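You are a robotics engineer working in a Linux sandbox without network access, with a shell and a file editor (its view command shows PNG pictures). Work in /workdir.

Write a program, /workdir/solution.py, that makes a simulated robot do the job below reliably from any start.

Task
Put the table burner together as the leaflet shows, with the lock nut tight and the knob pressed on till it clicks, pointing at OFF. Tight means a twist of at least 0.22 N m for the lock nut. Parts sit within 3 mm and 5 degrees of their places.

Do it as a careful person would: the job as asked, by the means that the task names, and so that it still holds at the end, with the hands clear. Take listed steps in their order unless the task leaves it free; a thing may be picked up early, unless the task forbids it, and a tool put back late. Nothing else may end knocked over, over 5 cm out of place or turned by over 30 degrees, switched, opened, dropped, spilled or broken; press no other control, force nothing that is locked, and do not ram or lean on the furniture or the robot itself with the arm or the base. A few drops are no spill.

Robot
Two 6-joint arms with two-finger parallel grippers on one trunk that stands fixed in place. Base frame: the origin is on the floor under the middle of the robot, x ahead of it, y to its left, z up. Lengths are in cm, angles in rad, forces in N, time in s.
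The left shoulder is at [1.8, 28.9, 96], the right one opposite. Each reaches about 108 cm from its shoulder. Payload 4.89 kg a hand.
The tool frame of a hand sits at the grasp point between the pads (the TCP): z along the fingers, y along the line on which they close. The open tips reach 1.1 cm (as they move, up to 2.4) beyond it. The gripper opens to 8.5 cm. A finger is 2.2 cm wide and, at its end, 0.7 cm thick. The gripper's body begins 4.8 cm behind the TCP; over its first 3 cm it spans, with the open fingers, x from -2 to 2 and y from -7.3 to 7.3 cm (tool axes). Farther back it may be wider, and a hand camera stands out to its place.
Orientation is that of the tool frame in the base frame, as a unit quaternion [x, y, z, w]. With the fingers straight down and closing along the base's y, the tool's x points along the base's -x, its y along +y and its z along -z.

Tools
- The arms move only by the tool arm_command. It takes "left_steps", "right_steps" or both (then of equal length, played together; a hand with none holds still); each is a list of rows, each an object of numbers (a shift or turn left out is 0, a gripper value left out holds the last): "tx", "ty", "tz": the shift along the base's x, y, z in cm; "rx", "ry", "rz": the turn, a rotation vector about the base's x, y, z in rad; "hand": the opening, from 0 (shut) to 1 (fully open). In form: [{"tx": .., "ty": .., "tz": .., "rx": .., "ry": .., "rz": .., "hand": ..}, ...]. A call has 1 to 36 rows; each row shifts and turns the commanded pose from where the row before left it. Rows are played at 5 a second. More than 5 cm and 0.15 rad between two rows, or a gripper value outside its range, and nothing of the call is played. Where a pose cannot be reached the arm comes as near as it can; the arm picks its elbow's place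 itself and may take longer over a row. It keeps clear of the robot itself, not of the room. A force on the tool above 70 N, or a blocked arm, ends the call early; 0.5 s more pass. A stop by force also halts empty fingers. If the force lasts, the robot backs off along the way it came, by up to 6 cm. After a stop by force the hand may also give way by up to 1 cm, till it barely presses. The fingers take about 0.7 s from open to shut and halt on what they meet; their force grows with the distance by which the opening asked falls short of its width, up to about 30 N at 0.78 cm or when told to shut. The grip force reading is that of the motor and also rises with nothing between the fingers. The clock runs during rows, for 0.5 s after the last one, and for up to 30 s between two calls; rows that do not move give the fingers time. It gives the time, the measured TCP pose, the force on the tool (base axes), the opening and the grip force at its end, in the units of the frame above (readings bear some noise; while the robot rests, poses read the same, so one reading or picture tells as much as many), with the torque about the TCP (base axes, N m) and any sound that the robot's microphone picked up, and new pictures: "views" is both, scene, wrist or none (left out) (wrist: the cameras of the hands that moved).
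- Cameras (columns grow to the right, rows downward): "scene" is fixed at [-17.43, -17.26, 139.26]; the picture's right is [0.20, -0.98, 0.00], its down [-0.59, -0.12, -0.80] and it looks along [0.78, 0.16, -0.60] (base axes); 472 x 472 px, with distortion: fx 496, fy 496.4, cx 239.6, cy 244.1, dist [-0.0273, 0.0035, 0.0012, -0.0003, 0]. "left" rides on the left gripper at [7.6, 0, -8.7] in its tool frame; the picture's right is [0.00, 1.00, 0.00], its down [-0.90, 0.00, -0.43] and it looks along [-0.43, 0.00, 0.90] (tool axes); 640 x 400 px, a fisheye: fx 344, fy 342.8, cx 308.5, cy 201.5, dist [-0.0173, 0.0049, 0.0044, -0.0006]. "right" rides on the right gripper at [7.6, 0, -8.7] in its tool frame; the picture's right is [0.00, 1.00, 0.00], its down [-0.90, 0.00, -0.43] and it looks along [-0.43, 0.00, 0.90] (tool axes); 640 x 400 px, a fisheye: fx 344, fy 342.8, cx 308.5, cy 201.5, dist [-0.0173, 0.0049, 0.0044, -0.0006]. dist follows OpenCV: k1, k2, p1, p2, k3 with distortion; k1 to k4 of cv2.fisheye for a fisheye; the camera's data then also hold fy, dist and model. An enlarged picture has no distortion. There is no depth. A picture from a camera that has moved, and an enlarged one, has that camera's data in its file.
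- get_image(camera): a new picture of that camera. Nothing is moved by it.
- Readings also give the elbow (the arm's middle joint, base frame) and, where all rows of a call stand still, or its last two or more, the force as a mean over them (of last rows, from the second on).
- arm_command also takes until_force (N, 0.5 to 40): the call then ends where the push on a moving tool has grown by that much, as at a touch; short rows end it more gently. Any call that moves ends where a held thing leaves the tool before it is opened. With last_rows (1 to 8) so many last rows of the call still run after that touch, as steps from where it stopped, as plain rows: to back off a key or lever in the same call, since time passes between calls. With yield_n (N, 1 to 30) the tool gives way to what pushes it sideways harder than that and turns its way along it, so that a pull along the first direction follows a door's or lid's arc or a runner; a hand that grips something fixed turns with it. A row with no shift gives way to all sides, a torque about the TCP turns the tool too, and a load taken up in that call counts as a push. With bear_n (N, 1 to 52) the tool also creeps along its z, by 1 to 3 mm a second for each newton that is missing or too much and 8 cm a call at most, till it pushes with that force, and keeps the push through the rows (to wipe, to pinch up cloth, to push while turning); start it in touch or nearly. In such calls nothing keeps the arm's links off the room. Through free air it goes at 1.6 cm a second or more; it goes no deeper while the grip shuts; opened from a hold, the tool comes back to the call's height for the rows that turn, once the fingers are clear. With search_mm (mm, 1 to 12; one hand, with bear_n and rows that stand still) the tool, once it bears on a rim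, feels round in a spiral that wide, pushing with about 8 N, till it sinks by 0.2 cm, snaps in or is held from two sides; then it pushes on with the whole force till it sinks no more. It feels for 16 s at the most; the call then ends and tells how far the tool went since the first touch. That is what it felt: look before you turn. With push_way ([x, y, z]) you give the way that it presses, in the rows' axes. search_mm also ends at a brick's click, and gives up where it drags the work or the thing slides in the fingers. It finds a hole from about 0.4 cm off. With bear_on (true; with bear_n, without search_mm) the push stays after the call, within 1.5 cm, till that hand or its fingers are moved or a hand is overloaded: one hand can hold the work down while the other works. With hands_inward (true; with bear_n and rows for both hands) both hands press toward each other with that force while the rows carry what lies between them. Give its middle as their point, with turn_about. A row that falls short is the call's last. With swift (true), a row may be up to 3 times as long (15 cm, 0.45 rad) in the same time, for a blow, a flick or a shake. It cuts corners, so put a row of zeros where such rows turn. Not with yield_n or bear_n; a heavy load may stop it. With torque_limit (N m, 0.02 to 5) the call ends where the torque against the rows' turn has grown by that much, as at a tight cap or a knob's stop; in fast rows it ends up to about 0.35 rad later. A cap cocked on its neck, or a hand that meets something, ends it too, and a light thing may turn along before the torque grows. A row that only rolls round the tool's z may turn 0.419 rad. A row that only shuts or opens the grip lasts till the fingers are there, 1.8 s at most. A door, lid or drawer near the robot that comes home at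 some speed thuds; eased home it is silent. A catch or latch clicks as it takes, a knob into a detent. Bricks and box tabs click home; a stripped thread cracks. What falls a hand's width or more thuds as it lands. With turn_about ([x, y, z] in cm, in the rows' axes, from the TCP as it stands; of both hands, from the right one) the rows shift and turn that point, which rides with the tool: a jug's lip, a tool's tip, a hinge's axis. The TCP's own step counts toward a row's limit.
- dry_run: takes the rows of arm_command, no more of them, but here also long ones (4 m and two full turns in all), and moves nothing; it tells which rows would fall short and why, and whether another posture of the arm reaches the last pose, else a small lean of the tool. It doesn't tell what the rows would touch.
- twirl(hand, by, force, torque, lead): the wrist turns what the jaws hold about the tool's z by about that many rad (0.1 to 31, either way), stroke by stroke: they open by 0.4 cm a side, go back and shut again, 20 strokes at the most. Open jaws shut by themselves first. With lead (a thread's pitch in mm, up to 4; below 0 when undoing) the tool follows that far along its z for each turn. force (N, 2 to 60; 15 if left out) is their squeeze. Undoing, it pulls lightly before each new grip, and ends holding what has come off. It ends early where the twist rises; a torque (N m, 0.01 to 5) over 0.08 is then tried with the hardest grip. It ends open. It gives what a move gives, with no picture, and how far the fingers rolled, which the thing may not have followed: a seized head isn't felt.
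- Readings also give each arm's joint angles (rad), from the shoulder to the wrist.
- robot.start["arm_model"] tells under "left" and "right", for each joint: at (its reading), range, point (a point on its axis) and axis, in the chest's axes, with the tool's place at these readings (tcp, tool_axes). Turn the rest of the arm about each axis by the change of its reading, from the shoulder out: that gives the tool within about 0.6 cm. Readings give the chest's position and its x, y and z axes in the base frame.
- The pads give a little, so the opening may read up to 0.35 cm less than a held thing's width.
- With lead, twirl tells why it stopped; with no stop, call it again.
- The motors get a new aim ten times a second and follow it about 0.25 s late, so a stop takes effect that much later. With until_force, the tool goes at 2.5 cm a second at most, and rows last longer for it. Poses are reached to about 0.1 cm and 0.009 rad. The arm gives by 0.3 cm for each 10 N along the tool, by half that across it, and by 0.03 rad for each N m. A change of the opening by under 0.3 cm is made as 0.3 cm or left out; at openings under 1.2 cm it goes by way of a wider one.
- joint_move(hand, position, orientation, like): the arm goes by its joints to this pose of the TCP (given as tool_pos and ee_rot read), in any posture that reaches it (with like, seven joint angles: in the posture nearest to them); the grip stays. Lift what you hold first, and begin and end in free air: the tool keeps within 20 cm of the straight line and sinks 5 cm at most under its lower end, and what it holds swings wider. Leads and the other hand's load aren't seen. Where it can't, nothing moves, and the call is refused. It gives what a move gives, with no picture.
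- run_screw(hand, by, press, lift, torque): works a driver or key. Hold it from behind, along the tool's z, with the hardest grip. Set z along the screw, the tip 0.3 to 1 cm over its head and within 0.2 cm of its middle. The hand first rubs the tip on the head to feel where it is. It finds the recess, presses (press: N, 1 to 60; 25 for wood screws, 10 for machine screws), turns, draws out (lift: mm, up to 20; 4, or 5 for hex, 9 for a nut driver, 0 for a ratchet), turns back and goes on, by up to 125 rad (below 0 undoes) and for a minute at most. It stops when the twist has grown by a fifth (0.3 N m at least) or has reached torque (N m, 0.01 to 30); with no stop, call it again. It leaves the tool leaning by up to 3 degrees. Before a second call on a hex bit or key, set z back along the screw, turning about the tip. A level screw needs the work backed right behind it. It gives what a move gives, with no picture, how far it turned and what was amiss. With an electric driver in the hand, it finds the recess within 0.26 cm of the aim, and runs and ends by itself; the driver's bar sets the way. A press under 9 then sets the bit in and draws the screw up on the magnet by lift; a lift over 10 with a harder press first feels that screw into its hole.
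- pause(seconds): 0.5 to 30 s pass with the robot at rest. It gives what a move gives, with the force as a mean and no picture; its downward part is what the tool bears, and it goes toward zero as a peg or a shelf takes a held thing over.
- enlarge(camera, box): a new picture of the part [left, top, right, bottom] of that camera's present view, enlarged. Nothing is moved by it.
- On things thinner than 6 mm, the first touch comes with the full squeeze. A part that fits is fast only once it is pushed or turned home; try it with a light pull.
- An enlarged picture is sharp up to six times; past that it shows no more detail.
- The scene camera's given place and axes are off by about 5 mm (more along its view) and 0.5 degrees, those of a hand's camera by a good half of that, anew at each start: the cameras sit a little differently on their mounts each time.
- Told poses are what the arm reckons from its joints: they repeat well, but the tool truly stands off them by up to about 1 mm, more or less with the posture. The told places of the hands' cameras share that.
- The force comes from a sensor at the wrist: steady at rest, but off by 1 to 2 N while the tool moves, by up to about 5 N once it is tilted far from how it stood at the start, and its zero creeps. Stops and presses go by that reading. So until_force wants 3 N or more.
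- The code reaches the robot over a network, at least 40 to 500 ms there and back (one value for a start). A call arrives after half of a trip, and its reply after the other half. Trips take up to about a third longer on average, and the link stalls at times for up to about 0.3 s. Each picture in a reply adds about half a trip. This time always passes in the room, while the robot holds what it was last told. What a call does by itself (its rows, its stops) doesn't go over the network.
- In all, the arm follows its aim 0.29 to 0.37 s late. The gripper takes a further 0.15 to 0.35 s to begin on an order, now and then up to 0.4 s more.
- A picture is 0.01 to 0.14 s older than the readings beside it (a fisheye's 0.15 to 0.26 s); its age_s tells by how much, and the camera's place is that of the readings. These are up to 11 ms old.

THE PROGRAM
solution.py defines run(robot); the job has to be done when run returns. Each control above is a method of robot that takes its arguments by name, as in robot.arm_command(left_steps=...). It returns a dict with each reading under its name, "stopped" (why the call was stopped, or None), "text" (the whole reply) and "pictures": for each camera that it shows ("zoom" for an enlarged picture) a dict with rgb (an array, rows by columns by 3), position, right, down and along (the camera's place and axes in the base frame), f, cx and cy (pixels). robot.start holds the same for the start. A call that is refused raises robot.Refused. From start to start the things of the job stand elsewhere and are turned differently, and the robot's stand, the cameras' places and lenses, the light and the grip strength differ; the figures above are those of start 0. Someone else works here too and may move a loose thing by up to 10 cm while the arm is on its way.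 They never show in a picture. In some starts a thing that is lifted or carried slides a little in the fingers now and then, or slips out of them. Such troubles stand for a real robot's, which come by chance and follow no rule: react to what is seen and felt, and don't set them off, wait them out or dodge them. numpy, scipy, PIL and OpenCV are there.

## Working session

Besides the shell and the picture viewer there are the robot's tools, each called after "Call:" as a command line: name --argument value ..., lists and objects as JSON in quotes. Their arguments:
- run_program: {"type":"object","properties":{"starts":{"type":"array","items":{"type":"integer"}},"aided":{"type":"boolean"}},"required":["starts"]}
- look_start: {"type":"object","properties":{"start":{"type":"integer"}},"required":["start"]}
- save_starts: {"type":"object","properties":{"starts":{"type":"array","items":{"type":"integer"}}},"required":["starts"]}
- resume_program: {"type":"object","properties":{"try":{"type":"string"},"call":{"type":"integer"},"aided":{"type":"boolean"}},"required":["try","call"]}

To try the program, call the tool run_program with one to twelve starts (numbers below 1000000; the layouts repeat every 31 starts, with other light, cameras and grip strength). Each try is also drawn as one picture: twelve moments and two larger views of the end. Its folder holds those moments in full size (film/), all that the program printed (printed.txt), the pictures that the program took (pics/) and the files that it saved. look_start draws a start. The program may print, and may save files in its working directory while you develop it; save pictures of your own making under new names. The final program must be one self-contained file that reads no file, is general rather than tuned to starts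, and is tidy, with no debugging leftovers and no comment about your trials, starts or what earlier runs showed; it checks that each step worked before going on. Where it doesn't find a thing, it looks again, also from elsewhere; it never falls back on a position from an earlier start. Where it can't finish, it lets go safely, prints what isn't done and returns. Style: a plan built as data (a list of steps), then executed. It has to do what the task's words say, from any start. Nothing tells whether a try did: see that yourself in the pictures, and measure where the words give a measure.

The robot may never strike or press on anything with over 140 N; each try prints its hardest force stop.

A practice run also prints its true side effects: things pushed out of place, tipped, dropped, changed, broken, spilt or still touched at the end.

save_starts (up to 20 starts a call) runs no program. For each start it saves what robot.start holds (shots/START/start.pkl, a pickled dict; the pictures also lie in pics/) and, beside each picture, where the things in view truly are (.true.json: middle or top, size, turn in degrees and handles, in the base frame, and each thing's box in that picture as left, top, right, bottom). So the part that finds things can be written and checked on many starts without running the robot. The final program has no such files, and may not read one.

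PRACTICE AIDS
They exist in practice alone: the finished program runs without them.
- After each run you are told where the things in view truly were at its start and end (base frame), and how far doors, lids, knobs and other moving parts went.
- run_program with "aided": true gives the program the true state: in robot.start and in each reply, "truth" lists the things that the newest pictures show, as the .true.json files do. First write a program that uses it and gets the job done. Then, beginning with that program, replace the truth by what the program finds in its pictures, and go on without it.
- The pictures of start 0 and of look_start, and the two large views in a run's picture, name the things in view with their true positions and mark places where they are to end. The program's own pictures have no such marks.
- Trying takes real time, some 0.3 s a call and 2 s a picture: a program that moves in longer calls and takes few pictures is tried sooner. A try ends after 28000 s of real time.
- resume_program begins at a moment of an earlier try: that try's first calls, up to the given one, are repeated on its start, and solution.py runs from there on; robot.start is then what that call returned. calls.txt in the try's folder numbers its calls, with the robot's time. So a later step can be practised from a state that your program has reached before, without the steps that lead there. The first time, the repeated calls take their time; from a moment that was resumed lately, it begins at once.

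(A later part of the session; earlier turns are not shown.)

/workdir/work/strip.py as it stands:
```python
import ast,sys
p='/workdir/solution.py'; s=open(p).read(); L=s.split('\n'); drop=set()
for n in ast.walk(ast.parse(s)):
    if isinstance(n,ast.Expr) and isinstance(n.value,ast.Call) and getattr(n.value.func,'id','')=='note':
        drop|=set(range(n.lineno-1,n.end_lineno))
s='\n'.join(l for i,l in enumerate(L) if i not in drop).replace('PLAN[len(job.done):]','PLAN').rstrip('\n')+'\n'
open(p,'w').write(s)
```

```bash
cd /workdir && ls runs | tail -30 && wc -l src/*.py && cat work/build.sh
```

```text
028_start1016
028_start1017
028_start1018
028_start1019
028_start1020
028_start1021
028_start1023
028_start1024
029_start1025
029_start1026
029_start1027
029_start1028
029_start1029
029_start1030
030_start1031
030_start1032
030_start1033
030_start1034
030_start1035
030_start1036
030_start1037
030_start1038
031_start1031
031_start1032
031_start1033
031_start1034
031_start1035
031_start1036
031_start1037
031_start1038
  339 src/a_geometry.py
  390 src/b_vision.py
  143 src/c_arm.py
  120 src/d_plan.py
  243 src/e_bench.py
  371 src/f_job.py
 1606 total
#!/bin/sh
# build.sh [final | state.pkl | -] [drop config]
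cd /workdir; cat src/[a-z]_*.py > solution.py
if [ "$1" != final ]; then cat work/debug.py >> solution.py; else python3 work/strip.py; fi
case "$1" in *.pkl) python3 -c "
import base64,pickle,sys
b=open('$1','rb').read(); print('resume at call',pickle.loads(b)['call'])
open('solution.py','a').write('_RESUME = %r\n'%base64.b64encode(b))";; esac
if [ -n "$2" ]; then echo "_DROP = $2" >> solution.py; fi
python3 -c "import ast;ast.parse(open('/workdir/solution.py').read())" && wc -l solution.py
```

```bash
cd /workdir && grep -h "] slot\|FOUND" runs/031_*/log.txt | head -80
```

```text
[36 61s] slot 0.85 0.83 1.00
[36 61s] slot 0.96 0.83 1.00
[36 61s] slot 0.87 0.85 1.00
[36 61s] slot 0.82 0.80 1.00
[211 550s] FOUND [ 40.64 -16.73  75.11] lean 0 0.92 ('TRUE', [40.6, -16.8, 75.1], 0)
[258 643s] slot 0.83 0.85 1.00
[258 643s] slot 0.95 0.84 1.00
[258 643s] slot 0.87 0.85 1.00
[258 643s] slot 0.82 0.81 1.00
[340 801s] slot 0.11 0.03 0.00
[340 801s] slot 0.38 0.11 0.00
[340 801s] slot 0.39 0.17 0.00
[340 801s] slot 0.83 0.83 1.00
[340 801s] FOUND [90.13 -4.05 79.08] lean 4 0.83 ('TRUE', [90.7, -4.0, 78.0], 5)
[36 66s] slot 0.89 0.91 1.00
[36 66s] slot 0.95 0.91 1.00
[36 66s] slot 0.91 0.91 1.00
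[36 66s] slot 0.87 0.87 1.00
[50 93s] FOUND [30.19  0.74 74.58] lean 0 0.97 ('TRUE', [30.2, 0.7, 74.7], 0)
[143 450s] FOUND [ 74.36 -20.29  74.86] lean 0 0.95 ('TRUE', [74.4, -20.3, 75.0], 0)
[270 696s] slot 0.87 0.90 1.00
[270 696s] slot 0.95 0.92 1.00
[270 696s] slot 0.90 0.92 1.00
[270 696s] slot 0.89 0.88 1.00
[270 696s] FOUND [89.49  6.94 79.09] lean 3 0.87 ('TRUE', [90.3, 7.0, 78.1], 4)
[332 842s] slot 0.24 0.06 0.00
[332 842s] slot 0.24 0.22 0.00
[332 842s] slot 0.82 0.91 1.00
[332 842s] slot 0.88 0.84 1.00
[332 842s] FOUND [91.2  -1.84 79.08] lean 4 0.82 ('TRUE', [91.9, -1.7, 78.0], 5)
[373 933s] slot 0.22 0.05 0.00
[373 933s] slot 0.27 0.22 0.00
[373 933s] slot 0.46 0.11 0.00
[373 933s] slot 0.88 0.86 1.00
[373 933s] FOUND [92.   -6.22 79.  ] lean 5 0.88 ('TRUE', [92.7, -6.0, 78.0], 5)
[36 58s] slot 0.88 0.83 1.00
[36 58s] slot 0.93 0.83 1.00
[36 58s] slot 0.84 0.85 1.00
[36 58s] slot 0.86 0.82 1.00
[141 406s] FOUND [ 79.38 -19.96  74.85] lean 0 0.83 ('TRUE', [79.3, -19.9, 74.8], 0)
[174 461s] FOUND [78.04  5.92 75.04] lean 0 0.96 ('TRUE', [77.9, 6.0, 75.0], 0)
[259 612s] slot 0.86 0.87 1.00
[259 612s] slot 0.94 0.84 1.00
[259 612s] slot 0.85 0.88 1.00
[259 612s] slot 0.88 0.81 1.00
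[259 612s] FOUND [89.86 -2.89 79.17] lean 4 0.86 ('TRUE', [90.3, -2.8, 78.1], 5)
[299 689s] slot 0.33 0.18 0.00
[299 689s] slot 0.95 0.85 1.00
[299 689s] slot 0.81 0.86 1.00
[299 689s] slot 0.87 0.81 1.00
[299 689s] FOUND [89.73 -7.44 79.32] lean 3 0.95 ('TRUE', [90.5, -7.2, 78.0], 6)
[339 763s] slot 0.34 0.19 0.00
[339 763s] slot 0.38 0.31 0.00
[339 763s] slot 0.85 0.88 1.00
[339 763s] slot 0.85 0.79 1.00
[339 763s] FOUND [ 90.09 -11.9   79.15] lean 4 0.85 ('TRUE', [90.6, -11.6, 78.1], 5)
[39 62s] slot 0.85 0.83 1.00
[39 62s] slot 0.95 0.84 1.00
[39 62s] slot 0.82 0.86 1.00
[39 62s] slot 0.85 0.85 1.00
[53 88s] FOUND [31.96  2.96 74.65] lean 0 0.96 ('TRUE', [32.0, 2.9, 74.7], 0)
[251 651s] slot 0.82 0.86 1.00
[251 651s] slot 0.95 0.85 1.00
[251 651s] slot 0.78 0.85 1.00
[251 651s] slot 0.86 0.82 1.00
[251 651s] FOUND [88.68  6.8  79.09] lean 5 0.82 ('TRUE', [89.4, 6.7, 78.0], 6)
[292 734s] slot 0.21 0.06 0.00
[292 734s] slot 0.93 0.84 1.00
[292 734s] slot 0.78 0.85 1.00
[292 734s] slot 0.87 0.83 1.00
[292 734s] FOUND [88.7   2.34 79.25] lean 3 0.93 ('TRUE', [89.5, 2.3, 78.1], 3)
[332 817s] slot 0.21 0.03 0.08
[332 817s] slot 0.26 0.19 0.00
[332 817s] slot 0.78 0.87 1.00
[332 817s] slot 0.86 0.81 1.00
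[332 817s] FOUND [89.02 -2.01 79.18] lean 4 0.78 ('TRUE', [89.8, -2.0, 78.1], 5)
[36 60s] slot 0.89 0.89 1.00
[36 60s] slot 0.90 0.89 1.00
[36 60s] slot 0.87 0.91 1.00
[36 60s] slot 0.88 0.87 1.00
```

```bash
cd /workdir && work/build.sh final && sed -n 1,420p solution.py
```

```text
1595 solution.py
"""Puts the table burner together with the right hand, guided by that hand's camera.

Lengths are in cm, angles in degrees unless named otherwise, poses are 4 x 4 matrices.
"""
from dataclasses import dataclass, replace
from functools import partial
from itertools import chain, islice, product

import cv2
import numpy as np
from scipy.ndimage import maximum_filter, minimum_filter
from scipy.optimize import least_squares
from scipy.spatial.transform import Rotation

# ---------------------------------------------------------------------------------------------
# Poses
# ---------------------------------------------------------------------------------------------

DOWN = np.diag([-1.0, 1.0, -1.0, 1.0])


def shift(x=0.0, y=0.0, z=0.0):
    pose = np.eye(4)
    pose[:3, 3] = x, y, z
    return pose


def turn(axis, degrees):
    pose = np.eye(4)
    pose[:3, :3] = Rotation.from_euler(axis, degrees, degrees=True).as_matrix()
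    return pose


def twist(values):
    """The pose(s) of a shift followed by a rotation vector in degrees."""
    values = np.asarray(values, float)
    pose = np.tile(np.eye(4), values.shape[:-1] + (1, 1))
    pose[..., :3, :3] = Rotation.from_rotvec(np.radians(values[..., 3:])).as_matrix()
    pose[..., :3, 3] = values[..., :3]
    return pose


def untwist(pose):
    return np.r_[pose[:3, 3], np.degrees(Rotation.from_matrix(pose[:3, :3]).as_rotvec())]


def inverse(pose):
    return np.linalg.inv(pose)


def varied(pose, frame, values):
    """The pose(s) after a twist that is given in the axes of the frame."""
    return frame @ twist(values) @ (inverse(frame) @ pose)


def apply(pose, points):
    return np.asarray(points, float) @ np.swapaxes(pose[..., :3, :3], -1, -2) + (
        pose[:3, 3] if pose.ndim == 2 else pose[:, None, :3, 3])


def place(pose):
    return pose[:3, 3].copy()


def moved_to(pose, point):
    return shift(*(np.asarray(point) - place(pose))) @ pose


def heading(pose):
    return np.degrees(np.arctan2(pose[1, 0], pose[0, 0]))


def lean(pose):
    return np.degrees(np.arccos(np.clip(pose[2, 2], -1, 1)))


def yaw(tool):
    """How far a hand is turned about the upright, within the span that the wrist covers."""
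    return (np.degrees(np.arctan2(-tool[0, 1], tool[1, 1])) + 155) % 360 - 155


def between(start, goal, share):
    """A tool pose on the way between two, turning only within the wrist's span."""
    first, last = (turn("z", -yaw(pose)) @ moved_to(pose, (0, 0, 0)) for pose in (start, goal))
    tilted = first @ twist(untwist(inverse(first) @ last) * share)
    turned = turn("z", yaw(start) + share * (yaw(goal) - yaw(start))) @ tilted
    return moved_to(turned, place(start) + share * (place(goal) - place(start)))


def raised(pose, height):
    return shift(z=max(0.0, height - pose[2, 3])) @ pose


def apart(a, b):
    """The level distance between two poses."""
    return float(np.linalg.norm(a[:2, 3] - b[:2, 3]))


# ---------------------------------------------------------------------------------------------
# Shapes: the edges that show in a picture and the solid that hides them
# ---------------------------------------------------------------------------------------------

def circle(radius, z, count=None, centre=(0.0, 0.0)):
    """Edge samples of a level circle, each a point and a tangent."""
    angle = np.linspace(0, 2 * np.pi, count or int(36 + 9 * radius), endpoint=False)
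    cos, sin, zero = np.cos(angle), np.sin(angle), np.zeros_like(angle)
    return np.c_[centre[0] + radius * cos, centre[1] + radius * sin, zero + z, -sin, cos, zero]


def line(start, end, gap=0.2):
    start, end = np.array(start, float), np.array(end, float)
    length = np.linalg.norm(end - start)
    count = max(2, round(length / gap))
    margin = min(0.3, 0.15 / length)
    points = start + np.linspace(margin, 1 - margin, count)[:, None] * (end - start)
    return np.c_[points, np.tile((end - start) / length, (count, 1))]


def loop(corners, gap=0.2):
    return np.vstack([line(a, b, gap) for a, b in zip(corners, corners[1:] + corners[:1])])


def rectangle(x, y, z):
    return [(x, y, z), (-x, y, z), (-x, -y, z), (x, -y, z)]


def carried(pose, edges):
    return np.c_[apply(pose, edges[:, :3]), edges[:, 3:] @ pose[:3, :3].T]


class Section:
    """A polygon in a plane that tells how far points lie outside it, up to 4 cm."""
    GRID, BORDER = 0.02, 200

    def __init__(self, corners):
        corners = np.array(corners, float)
        self.low = corners.min(0) - self.GRID * self.BORDER
        cells = np.round((corners - self.low) / self.GRID).astype(np.int32)
        mask = np.zeros(cells.max(0)[::-1] + self.BORDER, np.uint8)
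        cv2.fillPoly(mask, [cells], 1)
        outside, inside = (cv2.distanceTransform(part, cv2.DIST_L2, 5) for part in (1 - mask, mask))
        self.field = (outside - inside) * self.GRID

    def distance(self, a, b):
        column = np.clip(np.round((a - self.low[0]) / self.GRID), 0, self.field.shape[1] - 1)
        row = np.clip(np.round((b - self.low[1]) / self.GRID), 0, self.field.shape[0] - 1)
        return self.field[row.astype(int), column.astype(int)]


def box_distance(points, middle, half):
    return (np.abs(points - middle) - half).max(-1)


def resting(shape, pose):
    """The shape's pose when it is turned like this and stands on the origin."""
    pose = moved_to(pose, (0, 0, 0)) @ shift(*-shape.middle)
    return shift(z=-apply(pose, shape.skin)[:, 2].min()) @ pose


class Round:
    """A turned part, by its profile of (radius, height) corners; its origin is under its middle.

    Like every part it has `edges` to fit, `core` points at which its colour shows, `skin` points on its surface,
    an `axis` that is upright when it lies flat, and the `lies` in which it can be put down, each with its drawback.
    """
    symmetric = True
    axis = 2

    def __init__(self, profile, rims, colour, core):
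        self.section = Section([(r if r else -0.5, z) for r, z in profile])
        self.radius, self.height = np.max(profile, axis=0)
        self.reversible = {(r, round(self.height - z, 2)) for r, z in profile} == set(profile)
        self.edges = np.vstack([circle(*profile[index]) for index in rims])
        self.colour = colour
        self.core = np.vstack([circle(r, z, 9)[:, :3] for r, z in core])
        self.middle = np.array([0.0, 0.0, self.height / 2])
        outline = np.vstack([profile, loop([(r, z, 0) for r, z in profile], 1.0)[::2, :2]])
        self.skin = np.vstack([circle(r, z, int(8 + 5 * r))[:, :3] for r, z in outline])
        self.lies = [(resting(self, turn("y", roll)), (10 + 5 * self.radius) * (roll != 0)) for roll in (0, 90, -90)]

    def distance(self, points):
        return self.section.distance(np.hypot(points[..., 0], points[..., 1]), points[..., 2])


class Support:
    """An L-shaped pan support; its origin is under its leg and its arm points along x."""
    symmetric = reversible = False
    axis = 1
    colour = "black"
    HALF = 0.6
    OUTLINE = [(-1.0, 0.0), (-1.0, 6.9), (-0.85, 7.25), (-0.5, 7.4), (5.7, 7.4), (5.8, 7.3), (5.8, 6.5),
               (5.7, 6.42), (1.35, 5.75), (1.0, 5.35), (1.0, 0.0)]

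    def __init__(self):
        self.section = Section(self.OUTLINE)
        faces = [[(x, y, z) for x, z in self.OUTLINE] for y in (-self.HALF, self.HALF)]
        across = [line((x, -self.HALF, z), (x, self.HALF, z), 0.05)
                  for x, z in [(-1.0, 0.0), (1.0, 0.0), (5.77, 7.37)]]
        self.edges = np.vstack([loop(face, 0.25) for face in faces] + across)
        self.core = np.array([(x, 0.0, 6.9) for x in np.linspace(0, 5.2, 7)]
                             + [(0.0, 0.0, z) for z in np.linspace(2.0, 6.0, 6)])
        self.middle = np.array([1.6, 0.0, 4.9])
        self.skin = np.vstack(faces + [loop(face, 0.7)[:, :3] for face in faces])
        self.radius, self.height = 5.6, 7.4
        self.lies = [(resting(self, turn(axis, angle)), drawback)
                     for axis, angle, drawback in [("x", 90, 0), ("x", -90, 0), ("y", 53, 0), ("y", -90, 25)]]

    def distance(self, points):
        return np.maximum(np.abs(points[..., 1]) - self.HALF, self.section.distance(points[..., 0], points[..., 2]))


class Block:
    """The drying block; its origin is on the table under the middle of its row of slots."""
    symmetric = False
    colour = "wood"
    SLOTS = [shift(-0.1, y, 0.5) @ turn("y", 3.0) for y in (6.6, 2.2, -2.2, -6.6)]

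    def __init__(self):
        boxes = [loop(rectangle(3.0, 8.8, z), 0.4) for z in (0.0, 2.4)]
        self.edges = carried(shift(1.1), np.vstack(boxes))
        self.core = np.array([(x, y, 2.4) for x in (-1.4, 1.0, 3.4) for y in (-8.2, -4.4, 0.0, 4.4, 8.2)])
        self.middle = np.array([1.1, 0.0, 1.2])
        self.radius, self.height = 10.5, 2.4

    def distance(self, points):
        slots = np.min([box_distance(points, (0, slot[1, 3], 2.5), (1.05, 0.65, 2.0)) for slot in self.SLOTS], axis=0)
        return np.maximum(box_distance(points, self.middle, (3.0, 8.8, 1.2)), -slots)


class Body:
    """The burner body; its origin is on its top plate under the stem, and OFF lies along y."""
    symmetric = False
    colour = "black"
    HEIGHT = 6.0
    SPINDLE = shift(0.0, -12.82, 0.0)
    SOCKET_TOP = 1.8
    SOCKETS = [turn("z", angle) @ shift(10.5) @ turn("z", 180) for angle in (135, -135, 45, -45)]
    BOSS = [(-0.5, -0.5), (2.97, -0.5), (2.97, 0.63), (2.8, 0.8), (0.9, 0.8), (0.9, 2.2), (0.7, 2.4),
            (0.7, 3.45), (0.55, 3.6), (-0.5, 3.6)]
    BOXES = [((0, -2.5, -3.0), (11.5, 13.5, 3.0)), ((0, -12.82, 0.68), (0.3, 0.3, 0.69)), ((0, 12, -3), (7, 1.5, 0.8))]

    def __init__(self):
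        self.section = Section(self.BOSS)
        outer, inner = (1.452, 1.052), (1.035, 0.635)
        socket = np.vstack([loop(rectangle(*outer, self.SOCKET_TOP)), loop(rectangle(*inner, self.SOCKET_TOP), 0.3),
                            loop(rectangle(*outer, 0.0), 0.3)]
                           + [line((x, y, 0.0), (x, y, z), 0.4) for x, y, z in rectangle(*outer, self.SOCKET_TOP)])
        self.edges = np.vstack([carried(pose, socket) for pose in self.SOCKETS]
                               + [circle(2.8, 0.8), circle(0.55, 3.6, 20),
                                  circle(0.9, 0.13, 30, self.SPINDLE[:2, 3])])
        self.core = np.vstack([apply(pose, rectangle(1.2, 0.8, self.SOCKET_TOP)) for pose in self.SOCKETS])
        self.middle = np.zeros(3)
        self.radius, self.height = 12.0, 3.6

    def distance(self, points):
        x, y, z = np.abs(points[..., 0]), np.abs(points[..., 1]), points[..., 2]
        along, across = np.abs((x + y) * 0.5 ** 0.5 - 10.5), np.abs(x - y) * 0.5 ** 0.5
        sockets = np.maximum(np.abs(np.maximum(along - 1.245, across - 0.845)) - 0.21, np.abs(z - 0.9) - 0.9)
        return np.min([sockets, self.section.distance(np.hypot(x, y), z)]
                      + [box_distance(points, *box) for box in self.BOXES], axis=0)


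def fingertip(width):
    """How far the fingertips reach beyond the TCP at this opening."""
    return 2.42 - 5.715 * (1 - np.sqrt(1 - ((width / 2 - 0.62) / 5.715) ** 2))


class Gripper:
    """The hand at one opening, in the tool's frame."""

    def __init__(self, width):
        self.half, self.tip = width / 2, fingertip(width)
        finger = [(x, self.half + y, self.tip - back) for x in np.linspace(-1.1, 1.1, 5)
                  for y, back in [(0, 0), (0.7, 0), (0, 1.0), (1.35, 0.7), (1.35, 2.0), (1.4, 3.7)]]
        link = [(x, min(self.half + y, 7.3), self.tip - back) for x in (-2, 0, 2)
                for y, back in [(2.4, 4.2), (4.5, 7), (6, 9)]]
        camera = [(x, y, -7.0) for x in (6.0, 8.0, 10.0) for y in (0, 2.5)]
        half = np.array(finger + link + camera)
        self.skin = np.vstack([half, half * (1, -1, 1)] + [circle(5.2, z, 16)[:, :3] for z in (-7.2, -10.0)])

    def hides(self, points):
        x, y, back = np.abs(points[..., 0]), np.abs(points[..., 1]) - self.half, self.tip - points[..., 2]
        finger = (x < 1.2) & (y > -0.05) & (y < 1.5) & (back > -0.1)
        inner = np.maximum(-0.1 - 0.8 * np.maximum(back - 4.8, 0), 0.5 - self.half)
        link = (x < 2.1) & (back > 3.7) & (y > inner) & (y < np.minimum(2.4 + 0.8 * (back - 3.7), 6.5))
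        return finger | link | ((x < 3.7) & (y + self.half < 4.4) & (points[..., 2] < -7.0))


SHAPES = {
    "body": Body(),
    "block": Block(),
    "pan support": Support(),
    "drip dish": Round([(3.07, 0), (3.07, 0.25), (7.7, 0.6), (8.0, 0.8), (8.0, 1.4), (8.31, 1.4), (8.31, 0.6),
                        (7.9, 0.25), (4.0, 0)], [1, 4, 5], "blue", [(4.5, 0.35), (6.5, 0.5)]),
    "burner base": Round([(0.94, 0), (0.94, 0.5), (4.91, 0.5), (4.91, 1.9), (5.0, 2.0), (5.41, 2.0), (5.41, 0.3),
                          (5.1, 0)], [1, 2, 4, 5, 6], "grey", [(2.0, 0.3), (4.2, 0.3)]),
    "lock nut": Round([(0.95, 0), (0.95, 1.2), (1.53, 1.2), (1.59, 1.1), (1.59, 0.1), (1.53, 0)],
                      [0, 1, 2, 4], "orange", [(1.25, 0.95), (1.3, 0.4)]),
    "small flame crown": Round([(0.75, 0.1), (0.75, 1.2), (1.3, 1.2), (1.3, 1.9), (1.4, 2.0), (1.9, 2.0), (1.9, 0.4),
                                (1.6, 0), (0.85, 0)], [0, 1, 3, 4, 5, 6], "brass", [(1.6, 1.6), (1.3, 0.6)]),
    "small enamel disc": Round([(0, 0), (0, 1.5), (1.9, 1.5), (2.1, 1.3), (2.1, 0.62), (1.22, 0.62), (1.22, 0.1),
                                (1.13, 0)], [2, 3, 4, 7], "black", [(0.8, 0.5), (1.7, 1.05)]),
    "large flame crown": Round([(3.6, 0), (3.6, 2.0), (3.7, 2.1), (5.6, 2.1), (5.6, 0.7), (4.8, 0.7), (4.8, 0)],
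                               [0, 2, 3, 4, 6], "brass", [(4.2, 0.7), (5.1, 1.6)]),
    "enamel ring": Round([(3.0, 0), (3.0, 1.3), (3.2, 1.5), (5.5, 1.5), (5.7, 1.3), (5.7, 0.6), (3.48, 0.6),
                          (3.48, 0)], [0, 1, 2, 3, 4, 5, 7], "black", [(3.5, 1.0), (5.2, 1.05)]),
    "gas knob": Round([(0, 0), (0, 2.3), (1.3, 2.3), (1.5, 2.1), (1.6, 0.6), (1.8, 0.4), (1.8, 0)],
                      [2, 3, 5, 6], "black", [(1.1, 1.8), (1.35, 0.5)]),
}
BODY, BLOCK, KNOB, SUPPORT = (SHAPES[name] for name in ("body", "block", "gas knob", "pan support"))


@dataclass(eq=False)
class Thing:
    """A shape at a pose, with how well the last picture bore that out (0 to 1)."""
    shape: object
    pose: np.ndarray
    match: float = 0.0

    def middle(self):
        return apply(self.pose, self.shape.middle)

    def skin(self):
        return apply(self.pose, self.shape.skin)

    def distance(self, points):
        return self.shape.distance(apply(inverse(self.pose), points))

    def turned_over(self):
        return replace(self, pose=self.pose @ shift(z=self.shape.height) @ turn("x", 180))

    def laid_flat(self, table):
        """The thing as it would lie flat on the table, after the least turn."""
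        axis = self.pose[:3, self.shape.axis]
        level = np.eye(4)
        level[:3, :3] = Rotation.align_vectors([(0, 0, np.copysign(1, axis[2]))], [axis])[0].as_matrix()
        return replace(self, pose=shift(*self.middle()[:2], table) @ resting(self.shape, level @ self.pose))


# ---------------------------------------------------------------------------------------------
# Seeing: shapes are laid over the edges and colours of a picture
# ---------------------------------------------------------------------------------------------

PITCH = 0.4
WORK_AREA = (15.0, -30.0), (99.0, 22.0)


def camera_pose(picture):
    pose = np.eye(4)
    axes = np.c_[picture["right"], picture["down"], picture["along"]]
    pose[:3, :3] = Rotation.from_matrix(axes).as_matrix()
    pose[:3, 3] = picture["position"]
    return pose


class Lens:
    def __init__(self, picture):
        self.focal = np.array([picture["f"], picture.get("fy", picture["f"])])
        self.centre = np.array([picture["cx"], picture["cy"]])
        self.fisheye = picture["dist"] if picture.get("model") == "fisheye" else None
        self.size = np.array(picture["rgb"].shape[1::-1])

    def project(self, points):
        if self.fisheye is None:
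            return points[..., :2] / np.maximum(points[..., 2:], 0.1) * self.focal + self.centre
        radius = np.hypot(points[..., 0], points[..., 1]) + 1e-9
        angle = np.arctan2(radius, points[..., 2])
        bent = angle * np.polyval(np.r_[self.fisheye[::-1], 1.0], angle ** 2)
        return points[..., :2] * (bent / radius)[..., None] * self.focal + self.centre


class View:
    """A picture of the hand camera, with the hand as it stood."""
    WAYS = 8

    def __init__(self, picture, mount, hand):
        self.lens, self.told, self.hand = Lens(picture), camera_pose(picture), hand
        self.camera = self.told @ mount
        self.image = cv2.GaussianBlur(picture["rgb"].astype(np.float32), (0, 0), 0.8)
        sample = self.image[::4, ::4].reshape(-1, 3)
        self.white = np.median(sample[sample[:, 2] >= np.percentile(sample[:, 2], 75)], axis=0)
        self.maps = {}

    def project(self, points):
        return self.lens.project(apply(inverse(self.camera), points))

    def scale(self, point):
        """Pixels to a cm at this point."""
        return self.lens.focal[0] / np.linalg.norm(point - place(self.camera))

    def inside(self, pixels):
        return np.all((pixels > 3) & (pixels < self.lens.size - 4), axis=-1)

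    def cells(self, pixels):
        cell = np.clip(np.round(pixels), 0, self.lens.size - 1).astype(int)
        return cell[..., 1], cell[..., 0]

    def sees(self, points, things):
        """Which of the points are in the picture and hidden neither by the things nor by the hand."""
        rays = place(self.camera) - points
        length = np.linalg.norm(rays, axis=1, keepdims=True)
        steps = np.r_[np.arange(0.08, 3, 0.08), np.arange(3, 14, 0.2)]
        near = points[:, None] + np.minimum(steps, length)[..., None] * (rays / length)[:, None]
        free = self.inside(self.project(points))
        for thing in things:
            free &= thing.distance(near).min(1) > -0.03
        far = place(self.camera) - np.minimum(np.arange(3, 18, 0.2), length)[..., None] * (rays / length)[:, None]
        return free & ~self.hand.shape.hides(apply(inverse(self.hand.pose), far)).any(1)

    def coloured(self, colour):
        """Where the picture has this colour, as judged against its white."""
        if colour not in self.maps:
            tone = np.log(self.image / self.white + 0.05)
            warm, red = tone[..., 0] - tone[..., 2], tone[..., 0] - tone[..., 1]
            light = np.exp(tone[..., 1])
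            self.maps[colour] = {
                "blue": lambda: warm < -0.4,
                "brass": lambda: ((warm > 0.45) & (red < 0.36 * warm) & (light > 0.25))
                | ((self.image[..., 1] > 238) & (light > 1.1)),
                "orange": lambda: (warm > 0.45) & (red > 0.36 * warm) & (red < 0.85 * warm),
```

```bash
cd /workdir && sed -n 420,880p solution.py
```

```text
                "orange": lambda: (warm > 0.45) & (red > 0.36 * warm) & (red < 0.85 * warm),
                "wood": lambda: (warm > 0.25) & (warm < 0.95) & (red > 0.2 * warm) & (red < 0.6 * warm),
                "grey": lambda: (np.abs(warm + 0.08) < 0.25) & (light > 0.35),
                "black": lambda: (light < 0.68) & (np.abs(warm + 0.1) < 0.42),
            }[colour]()
        return self.maps[colour]

    def has_colour(self, colour, points):
        pixels = self.project(points)
        return self.coloured(colour)[self.cells(pixels)] & self.inside(pixels)

    def edge_maps(self, tolerance):
        """For each of WAYS directions, how strong an edge lies within about `tolerance` pixels."""
        if "edges" not in self.maps:
            dx, dy = (cv2.Sobel(self.image, cv2.CV_32F, *order) / 8 for order in ((1, 0), (0, 1)))
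            cos, sin = (dx * dx - dy * dy).mean(2), (2 * dx * dy).mean(2)
            size = np.hypot(cos, sin) ** 0.5 / (self.image.mean(2) + 25)
            normal = np.arctan2(sin, cos) / 2
            column, row = np.meshgrid(*(np.arange(n, dtype=np.float32) for n in self.lens.size))
            crest = np.ones(size.shape, bool)
            for side in (-1, 1):
                crest &= size >= cv2.remap(size, column + side * np.cos(normal), row + side * np.sin(normal),
                                           cv2.INTER_LINEAR)
            strength = edge_strength(size) * crest
            self.maps["edges"] = [strength * np.cos(normal - np.pi * way / self.WAYS) ** 16
                                  for way in range(self.WAYS)]
        reach = max(1, round(tolerance))
        if reach not in self.maps:
            disc = cv2.getStructuringElement(cv2.MORPH_ELLIPSE, (2 * reach + 1,) * 2)
            self.maps[reach] = np.array([cv2.GaussianBlur(cv2.dilate(way.astype(np.float32), disc), (0, 0), reach * 0.7)
                                         for way in self.maps["edges"]])
        return self.maps[reach]

    def edge_score(self, poses, edges, tolerance):
        """How well the edges fit the picture at each of the poses."""
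        relative = inverse(self.camera) @ poses
        pixels = self.lens.project(apply(relative, edges[:, :3]))
        ahead = self.lens.project(apply(relative, edges[:, :3] + 0.05 * edges[:, 3:])) - pixels
        way = np.round(np.arctan2(-ahead[..., 0], ahead[..., 1]) / np.pi * self.WAYS).astype(int) % self.WAYS
        return (self.edge_maps(tolerance)[(way,) + self.cells(pixels)] * self.inside(pixels)).mean(-1)

    def crossings(self, pixels, normals, reach):
        """Offsets and strengths of the edges met along each normal."""
        offsets = np.arange(-reach - 1, reach + 1.01, 0.5)
        profile = 0
        for aside in (-1.5, 0, 1.5):
            at = pixels[:, None] + offsets[:, None] * normals[:, None] + aside * (normals[:, None, ::-1] * (1, -1))
            at = at.astype(np.float32)
            profile = profile + cv2.remap(self.image, at[..., 0], at[..., 1], cv2.INTER_LINEAR,
                                          borderMode=cv2.BORDER_REPLICATE) / 3
        slope = np.sqrt(np.square(profile[:, 2:] - profile[:, :-2]).mean(2))
        before, here, after = slope[:, :-2], slope[:, 1:-1], slope[:, 2:]
        peak = (here > before) & (here >= after)
        fine = 0.25 * (before - after) / np.minimum(before - 2 * here + after, -1e-6) * peak
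        return offsets[2:-2] + fine, peak * edge_strength(here / (profile[:, 2:-2].mean(2) + 25))


class Change:
    """What differs between two views from the same place."""

    def __init__(self, before, after):
        self.before, self.after = before, after
        image = before.image * np.median(after.image / (before.image + 1e-3), axis=(0, 1))
        self.low, self.high = (spread(image, np.ones((3, 3))) for spread in (cv2.erode, cv2.dilate))

    def at(self, points):
        """Whether the picture has changed in the direction of each point, or does not show it."""
        pixels, cells = self.after.project(points), self.before.cells(self.before.project(points))
        value = self.after.image[self.after.cells(pixels)]
        excess = np.maximum(self.low[cells] - value, value - self.high[cells]).max(-1)
        return (excess > 6 + 0.12 * value.mean(-1)) | ~self.after.inside(pixels)

    def places(self, ground, shape):
        """The points of the ground at which the shape may have turned up, the likeliest first."""
        points = ground + (0, 0, 0.5)
        pixels, depth = self.after.project(points), np.linalg.norm(points - place(self.after.camera), axis=-1)
        changed = self.at(points) & self.after.inside(pixels) & in_work_area(points)
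        signs = changed * (0.5 + 0.5 * self.after.has_colour(shape.colour, points))
        share = cv2.blur(signs, (int(1.8 * shape.radius / PITCH),) * 2)
        while share.max() > 0.04:
            best = np.unravel_index(share.argmax(), share.shape)
            aside = np.linalg.norm(pixels - pixels[best], axis=-1) / self.after.scale(ground[best])
            share[aside < 2.0 + shape.radius] = 0
            yield ground[aside < PITCH][depth[aside < PITCH].argmin()]


def in_work_area(points):
    return np.all((points[..., :2] > WORK_AREA[0]) & (points[..., :2] < WORK_AREA[1]), axis=-1)


def edge_strength(contrast):
    return np.clip((contrast - 0.012) / 0.035, 0, 1)


def visible_edges(view, thing, others):
    edges = thing.shape.edges
    return edges[view.sees(apply(thing.pose, edges[:, :3]), [thing] + list(others))]


def colour_share(view, thing, others=()):
    """The share of the thing's visible bulk that has its colour."""
    points = apply(thing.pose, thing.shape.core)
    points = points[view.sees(points, others)]
    if len(points) < 3:
        return 0.0
    return float(view.has_colour(thing.shape.colour, points).mean())


def refine(views, thing, spread, others=(), frame=None, start=None, widths=(4, 2, 1.2, 0.8), mount_spread=None):
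    """Fits the thing's pose, and if asked the camera's mount, to the edges in the views.

    `spread` is how far the pose may differ from the thing's, along and about the axes of `frame`
    (its own, if left out). Returns the fitted thing and the change of the mount.
    """
    frame = thing.pose if frame is None else frame
    prior = np.r_[spread, np.zeros(6) if mount_spread is None else mount_spread]
    free = np.flatnonzero(prior)
    stiffness = np.diag(prior[free] ** -2.0)
    state = np.r_[np.zeros(6) if start is None else start, np.zeros(6)]
    shown = [visible_edges(view, replace(thing, pose=varied(thing.pose, frame, state[:6])), others) for view in views]
    sights = [(view, edges) for view, edges in zip(views, shown) if len(edges)]
    if sum(map(len, shown)) < 12:
        return replace(thing, match=0.0), np.eye(4)

    def pixels(values, ahead=0.0):
        pose = varied(thing.pose, frame, values[:6])
        return [view.lens.project(apply(inverse(view.camera @ twist(values[6:])) @ pose,
                                        edges[:, :3] + ahead * edges[:, 3:])) for view, edges in sights]

    for width in widths:
        now = pixels(state)
        normals = [(b - a)[:, ::-1] * (1, -1) for a, b in zip(now, pixels(state, 0.02))]
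        normals = [n / (np.linalg.norm(n, axis=1, keepdims=True) + 1e-12) for n in normals]
        found = [view.crossings(p, n, int(3 * width) + 1) for (view, _), p, n in zip(sights, now, normals)]
        offset, strength = (np.vstack(part) for part in zip(*found))
        slopes = np.array([((np.vstack(pixels(state + 1e-3 * np.eye(12)[i])) - np.vstack(now))
                            * np.vstack(normals)).sum(1) / 1e-3 for i in free]).T
        step = np.zeros(len(free))
        for _ in range(8):
            pull = strength * np.exp(-0.5 * ((offset - (slopes @ step)[:, None]) / width) ** 2)
            total = pull.sum(1)
            aim, weight = (pull * offset).sum(1) / (total + 1e-9), total / (total + 0.2) / (2 + width)
            step = np.linalg.solve(slopes.T @ (slopes * weight[:, None]) + stiffness,
                                   slopes.T @ (weight * aim) - stiffness @ state[free])
        state[free] += step
    close = np.sqrt(strength) * np.exp(-0.5 * ((offset - (slopes @ step)[:, None]) / 1.3) ** 2)
    return Thing(thing.shape, varied(thing.pose, frame, state[:6]), float(close.max(1).mean())), twist(state[6:])


def joint_score(views, poses, edges, tolerance):
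    """How well each view's own edges fit it at each of the poses, on average."""
    return np.mean([view.edge_score(poses, shown, tolerance) for view, shown in zip(views, edges)], axis=0)


def track(views, thing, spread, others=(), frame=None):
    """Finds the thing near its pose: tries many poses within the spread and refines the best."""
    spread, frame = np.array(spread, float), thing.pose if frame is None else frame
    edges = [visible_edges(view, thing, others) for view in views]
    if min(map(len, edges)) < 12:
        return replace(thing, match=0.0)
    edges = [shown[::max(1, len(shown) // 120)] for shown in edges]
    random = np.random.default_rng(0)
    sway = max(spread[:3].max(), np.radians(spread[3:].max()) * thing.shape.radius)
    tolerance = np.clip(views[0].scale(thing.middle()) * sway / 12, 1, 7)
    trials = random.normal(size=(3000, 6)) * spread * random.uniform(0.2, 1.2, (3000, 1))
    starts = [np.zeros(6)]
    score = joint_score(views, varied(thing.pose, frame, trials), edges, tolerance)
    for _ in range(4):
        best = trials[score.argmax()]
        nearby = best + random.normal(size=(300, 6)) * spread / 6
        starts.append(nearby[joint_score(views, varied(thing.pose, frame, nearby), edges, tolerance).argmax()])
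        score[np.linalg.norm((trials - best) / np.maximum(spread, 1e-9), axis=1) < 0.6] = 0
    widths = (1.5 * tolerance + 1, tolerance / 2 + 1, 1.5, 1.0)
    fits = [refine(views, thing, spread, others, frame, start, widths)[0] for start in starts]
    best = max(fits, key=lambda fit: fit.match)
    start = untwist(inverse(frame) @ best.pose @ inverse(thing.pose) @ frame)
    return refine(views, thing, spread, others, frame, start, (1.2, 0.8))[0]


def standing(shape, height, view, headings=(0.0,)):
    """Upright poses at this height all over the work area near the camera, one batch for each heading."""
    pitch = 0.3 if shape.symmetric else 0.6
    spots = np.stack(np.meshgrid(*(np.arange(*ends, pitch) for ends in zip(*WORK_AREA)), height), -1).reshape(-1, 3)
    spots = spots[(np.linalg.norm(spots - place(view.camera), axis=1) < 50) & view.inside(view.project(spots))]
    for angle in headings:
        poses = np.tile(turn("z", angle), (len(spots), 1, 1))
        poses[:, :3, 3] = spots
        yield poses


def relief(things, table, centre, cells):
    """A grid of points around the centre that lie on top of the table and of the things."""
    steps, rises = np.arange(-cells, cells + 1) * PITCH, np.arange(0, 14, 0.1)
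    grid = np.stack(np.meshgrid(centre[0] + steps, centre[1] + steps, table, indexing="ij"), -1)[:, :, 0]
    ground = grid.copy()
    for thing in things:
        near = np.linalg.norm((grid - thing.middle())[..., :2], axis=-1) < 1.7 * thing.shape.radius
        solid = thing.distance(grid[near][:, None] + rises[:, None] * (0, 0, 1)) < 0.02
        ground[near, 2] = np.maximum(ground[near, 2], table + (solid * rises).max(1, initial=0))
    return ground


def fallen(shape, things, table, centre, reach):
    """Poses in which the shape can have come to rest near the centre, on the table or on the things."""
    cells, border = int(reach / PITCH), int(shape.radius / PITCH) + 3
    ground = relief(things, table, centre, cells + border)
    windows = np.lib.stride_tricks.sliding_window_view(ground[..., 2].astype(np.float32), (2 * cells + 1,) * 2)
    spots = ground[border:-border, border:-border] * (1, 1, 0)
    rolls, nods = (range(0, 360, 10), [0]) if shape.symmetric else (range(0, 360, 15), range(-90, 91, 15))
    tilts = np.array([[turn("y", nod) @ turn("x", roll) @ shift(*-shape.middle) for nod in nods] for roll in rolls])
    for angle in range(0, 180 if shape.symmetric else 360, 12):
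        turns = turn("z", angle) @ tilts
        levels = np.empty(turns.shape[:2] + spots.shape[:2], np.float32)
        for index in np.ndindex(turns.shape[:2]):
            skin = apply(turns[index], shape.skin).astype(np.float32)
            row, column = np.round(skin[:, :2] / PITCH).astype(int).T + border
            levels[index] = (windows[row, column] - skin[:, 2, None, None]).max(0)
        stable = levels <= minimum_filter(levels, (3, 3, 1, 1), mode=("wrap", "nearest", "nearest", "nearest")) + 0.1
        for index in zip(*np.nonzero(stable.any((2, 3)))):
            poses = np.tile(turns[index], (stable[index].sum(), 1, 1))
            poses[:, :3, 3] += spots[stable[index]] + levels[index][stable[index]][:, None] * (0, 0, 1)
            yield poses


def search(views, shape, batches, spread, others=(), count=3, least=0.3, sign=None):
    """The poses that fit the views best, out of batches that each share one orientation.

    `sign` tells at which points there is a sign of the thing, by default its colour in the first view;
    poses with less than the `least` share of that are passed over.
    """
    sign = sign or partial(views[0].has_colour, shape.colour)
    found, scores, tolerance = [], [], None
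    for poses in batches:
        poses = poses[sign(apply(poses, shape.core[::4])).mean(1) >= 0.6 * least]
        share = sign(apply(poses, shape.core)).mean(1)
        poses, share = poses[share >= least], share[share >= least]
        if len(poses):
            tolerance = tolerance or views[0].scale(place(poses[len(poses) // 2])) * spread[0] / 2.5
            edges = [exposed_edges(shape, poses[0], view.camera[:3, 2]) for view in views]
            found.append(poses)
            scores.append(joint_score(views, poses, edges, tolerance) * (0.7 + 0.3 * share))
    if not found:
        return []
    best = np.argsort(-np.concatenate(scores))[:6000]
    poses, scores, things = np.vstack(found)[best], np.concatenate(scores)[best], []
    corners = apply(poses, [(0, 0, -1), (0, 0, 3)] if shape.symmetric else shape.core[[6, 7]])
    if shape is not BODY:
        scores *= views[0].sees(apply(poses, [shape.middle])[:, 0], ())
    while len(things) < count and scores.max() > 0.15:
        best = scores.argmax()
        scores[np.linalg.norm(corners - corners[best], axis=-1).max(1) < 1.2] = 0
        widths = np.geomspace(min(2 * tolerance, 10), 1, 4)
        thing = refine(views, Thing(shape, poses[best]), spread, others, widths=widths)[0]
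        seen = max(len(visible_edges(view, thing, others)) for view in views) / len(shape.edges)
        trust = (0.7 + 0.3 * sign(apply(thing.pose, shape.core)).mean()) * min(1.0, seen / 0.4)
        things.append(replace(thing, match=thing.match * trust))
    return sorted(things, key=lambda thing: -thing.match)


def exposed_edges(shape, pose, sight):
    """Some fifty samples of the edges that the shape does not hide from this line of sight."""
    edges = shape.edges[::max(1, len(shape.edges) // 90)]
    rays = edges[:, None, :3] - np.arange(0.1, 2.5, 0.15)[:, None] * (sight @ pose[:3, :3])
    return edges[shape.distance(rays).min(1) > -0.03]


def calibrate(views, body):
    """The body and the change of the camera's mount that agree with all the views."""
    fits = [track([view], body, (0.8, 0.8, 0.8, 1.0, 1.0, 1.5)) for view in views]
    pairs = [(view, fit) for view, fit in zip(views, fits) if fit.match > 0.5]
    if len(pairs) < 4:
        return replace(body, match=0.0), np.eye(4)

    def misfit(values):
        pose, mount = body.pose @ twist(values[:6]), twist(values[6:])
        gaps = [apply(view.camera @ mount @ inverse(view.camera) @ fit.pose, body.shape.core)
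                - apply(pose, body.shape.core) for view, fit in pairs]
        return np.r_[np.ravel(gaps), 0.02 * values]

    values = least_squares(misfit, np.zeros(12), loss="soft_l1", f_scale=0.1).x
    mount = twist(values[6:])
    for view in views:
        view.camera = view.camera @ mount
    body, rest = refine(views, replace(body, pose=body.pose @ twist(values[:6])), (0.5, 0.5, 0.5, 0.3, 0.3, 1.0),
                        widths=(3, 1.5, 1.0, 0.8), mount_spread=(0.3, 0.3, 0.3, 0.5, 0.5, 0.5))
    return body, mount @ rest


def marked(view, knob):
    """The knob, turned so that its y axis runs along its white mark."""
    along = np.linspace(0.3, 1.1, 17)

    def light(poses, across):
        x, y = np.meshgrid(across, along)
        points = np.c_[x.ravel(), y.ravel(), np.full(x.size, knob.shape.height)]
        at = view.project(apply(poses, points)).astype(np.float32).reshape(-1, len(across), 2)
        values = cv2.remap(view.image.mean(2), at[..., 0], at[..., 1], cv2.INTER_LINEAR)
        return values.reshape(poses.shape[:-2] + x.shape)

    poses = np.array([knob.pose @ turn("z", angle) for angle in range(0, 360, 2)])
    values = light(poses, (-0.25, 0.0, 0.25))
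    stripe = np.median(values[..., 1] - np.maximum(values[..., 0], values[..., 2]), axis=1)
    if stripe.max() < 8:
        return replace(knob, match=0.0)
    pose, across = poses[stripe.argmax()], np.linspace(-0.25, 0.25, 51)
    values = light(pose, across)
    low, high = np.median(values, axis=1, keepdims=True), values.max(1, keepdims=True)
    weights = np.clip((values - low) / (high - low + 1e-6) - 0.3, 0, 0.4) + 1e-9
    slope = np.polyfit(along, weights @ across / weights.sum(1), 1)[0]
    return replace(knob, pose=pose @ turn("z", -np.degrees(np.arctan(slope))))
# ---------------------------------------------------------------------------------------------
# Moving
# ---------------------------------------------------------------------------------------------

OPEN = 8.53
SHOULDER = np.array([6.0, -42.0, 96.0])
STRETCH = 80.3
PARKED = (35.0, 50.0, 125.0)


class Trouble(Exception):
    """An attempt went wrong; another one may mend it."""


class Failure(Exception):
    """The job can't be finished."""


def tool_pose(reading, side):
    pose = shift(*reading[side + "_tool_pos"])
    pose[:3, :3] = Rotation.from_quat(reading[side + "_ee_rot"]).as_matrix()
    return pose


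def wrist(tool):
    """The middles of the right arm's three wrist housings for this tool pose, from the hand inwards."""
    outer = place(tool) - 24.2 * tool[:3, 2]
    x, y = (outer - SHOULDER)[:2]
    pan = np.arctan2(y, x) - np.arcsin(min(1.0, 13.3 / np.hypot(x, y)))
    axis = np.array([-np.sin(pan), np.cos(pan), 0.0])
    link = np.cross(axis, tool[:3, 2])
    inner = outer + 10.0 * link / np.linalg.norm(link)
    return np.array([outer, inner, inner - 13.3 * axis])


def in_reach(tool):
    return 22.0 < np.linalg.norm(wrist(tool)[2] - SHOULDER) < STRETCH


def drawn_in(tool):
    """The tool pose, brought as much nearer to the robot as the arm's length requires."""
    while np.linalg.norm(wrist(tool)[2] - SHOULDER) > STRETCH:
        tool = shift(*0.005 * (SHOULDER - place(tool))[:2]) @ tool
    return tool


def outline(tool, width):
    """Points on the hand and on the undersides of the wrist."""
    underside = np.vstack([circle(r, z, 6)[:, :3] for r, z in [(2.5, -5.8), (5.5, -3.0)]])
    return np.vstack([apply(tool, Gripper(width).skin)] + [middle + underside for middle in wrist(tool)])


def rows_along(start, path, stride):
    """The rows that lead in straight lines through the poses of the path."""
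    rows = []
    for goal in path:
        way = np.r_[place(goal) - place(start), Rotation.from_matrix(goal[:3, :3] @ start[:3, :3].T).as_rotvec()]
        count = int(np.ceil(max(np.linalg.norm(way[:3]) / stride, np.linalg.norm(way[3:]) / 0.14, 1)))
        rows += [dict(zip(("tx", "ty", "tz", "rx", "ry", "rz"), map(float, way / count))) for _ in range(count)]
        start = goal
    return rows


def still(count):
    return [{"tz": 0.0} for _ in range(count)]


class Arm:
    """The right arm with its hand and camera."""

    def __init__(self, robot):
        self.robot, self.reading = robot, robot.start
        picture = robot.start["pictures"]["right"]
        self.lens = Lens(picture)
        self.eye = inverse(self.pose) @ camera_pose(picture)
        self.mount = np.eye(4)
        self.clicked = False

    @property
    def pose(self):
        return tool_pose(self.reading, "right")

    @property
    def width(self):
        return self.reading["right_width"]

    def play(self, rows, **options):
        """Plays the rows and tells why they were stopped, if they were."""
        for first in range(0, len(rows), 36):
            self.reading = self.robot.arm_command(right_steps=rows[first:first + 36], **options)
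            self.clicked |= any(sound in self.reading["text"].partition("heard:")[2] for sound in ("snap", "click"))
            if self.reading["stopped"]:
                return self.reading["stopped"]
        return None

    def move(self, *path, stride=4.5, width=None):
        """Goes through free air and comes to rest."""
        rows = rows_along(self.pose, path, stride) + still(2)
        if width is not None:
            rows[0]["hand"] = float(np.clip(width / OPEN, 0, 1))
        stopped = self.play(rows)
        if stopped:
            raise Trouble(f"a move was {stopped}")

    def feel(self, goal, force=5.0, stride=0.3):
        """Goes gently towards the goal and tells whether it touched something on the way."""
        return self.play(rows_along(self.pose, [goal], stride) + still(1), until_force=force) is not None

    def grip(self, width):
        self.play([{"hand": float(np.clip(width / OPEN, 0, 1))}] + still(1))

    def twirl(self, **options):
        self.reading = self.robot.twirl(hand="right", **options)
        return self.reading["text"]

    def look(self, points=None):
        """A view of all that the camera sees, or one enlarged around these points."""
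        box = None
        if points is not None:
            pixels = self.lens.project(apply(inverse(self.pose @ self.eye @ self.mount), points))
            low, high = np.maximum(pixels.min(0) - 12, 0), np.minimum(pixels.max(0) + 12, self.lens.size)
            if min(high - low) > 20 and max(high - low) < 340:
                box = [int(value) for value in (*low, *high)]
        if box:
            picture = self.robot.enlarge(camera="right", box=box)["pictures"]["zoom"]
        else:
            picture = self.robot.get_image(camera="right")["pictures"]["right"]
        return View(picture, self.mount, Thing(Gripper(self.width), self.pose))

    def aimed_at(self, point, distance, angle=0.0, pitch=0.0):
        """The tool pose that has the point in the middle of the picture, or as near that as can be."""
        pose = turn("z", angle) @ turn("y", -pitch) @ DOWN
        return drawn_in(shift(*(point - apply(pose @ self.eye, (0, 0, distance)))) @ pose)

    def park_other(self):
        """Takes the left hand up and out of the way."""
        start = tool_pose(self.reading, "left")
        rows = rows_along(start, [raised(start, PARKED[2] - 5), moved_to(start, PARKED)], 4.5)
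        self.reading = self.robot.arm_command(left_steps=rows[:36])
        if self.reading["stopped"]:
            raise Trouble(f"the left arm was {self.reading['stopped']}")


# ---------------------------------------------------------------------------------------------
# The plan
# ---------------------------------------------------------------------------------------------

@dataclass(frozen=True, eq=False)
class Grip:
    """A way to hold a part: the tool's pose on it and the part's width there.
```

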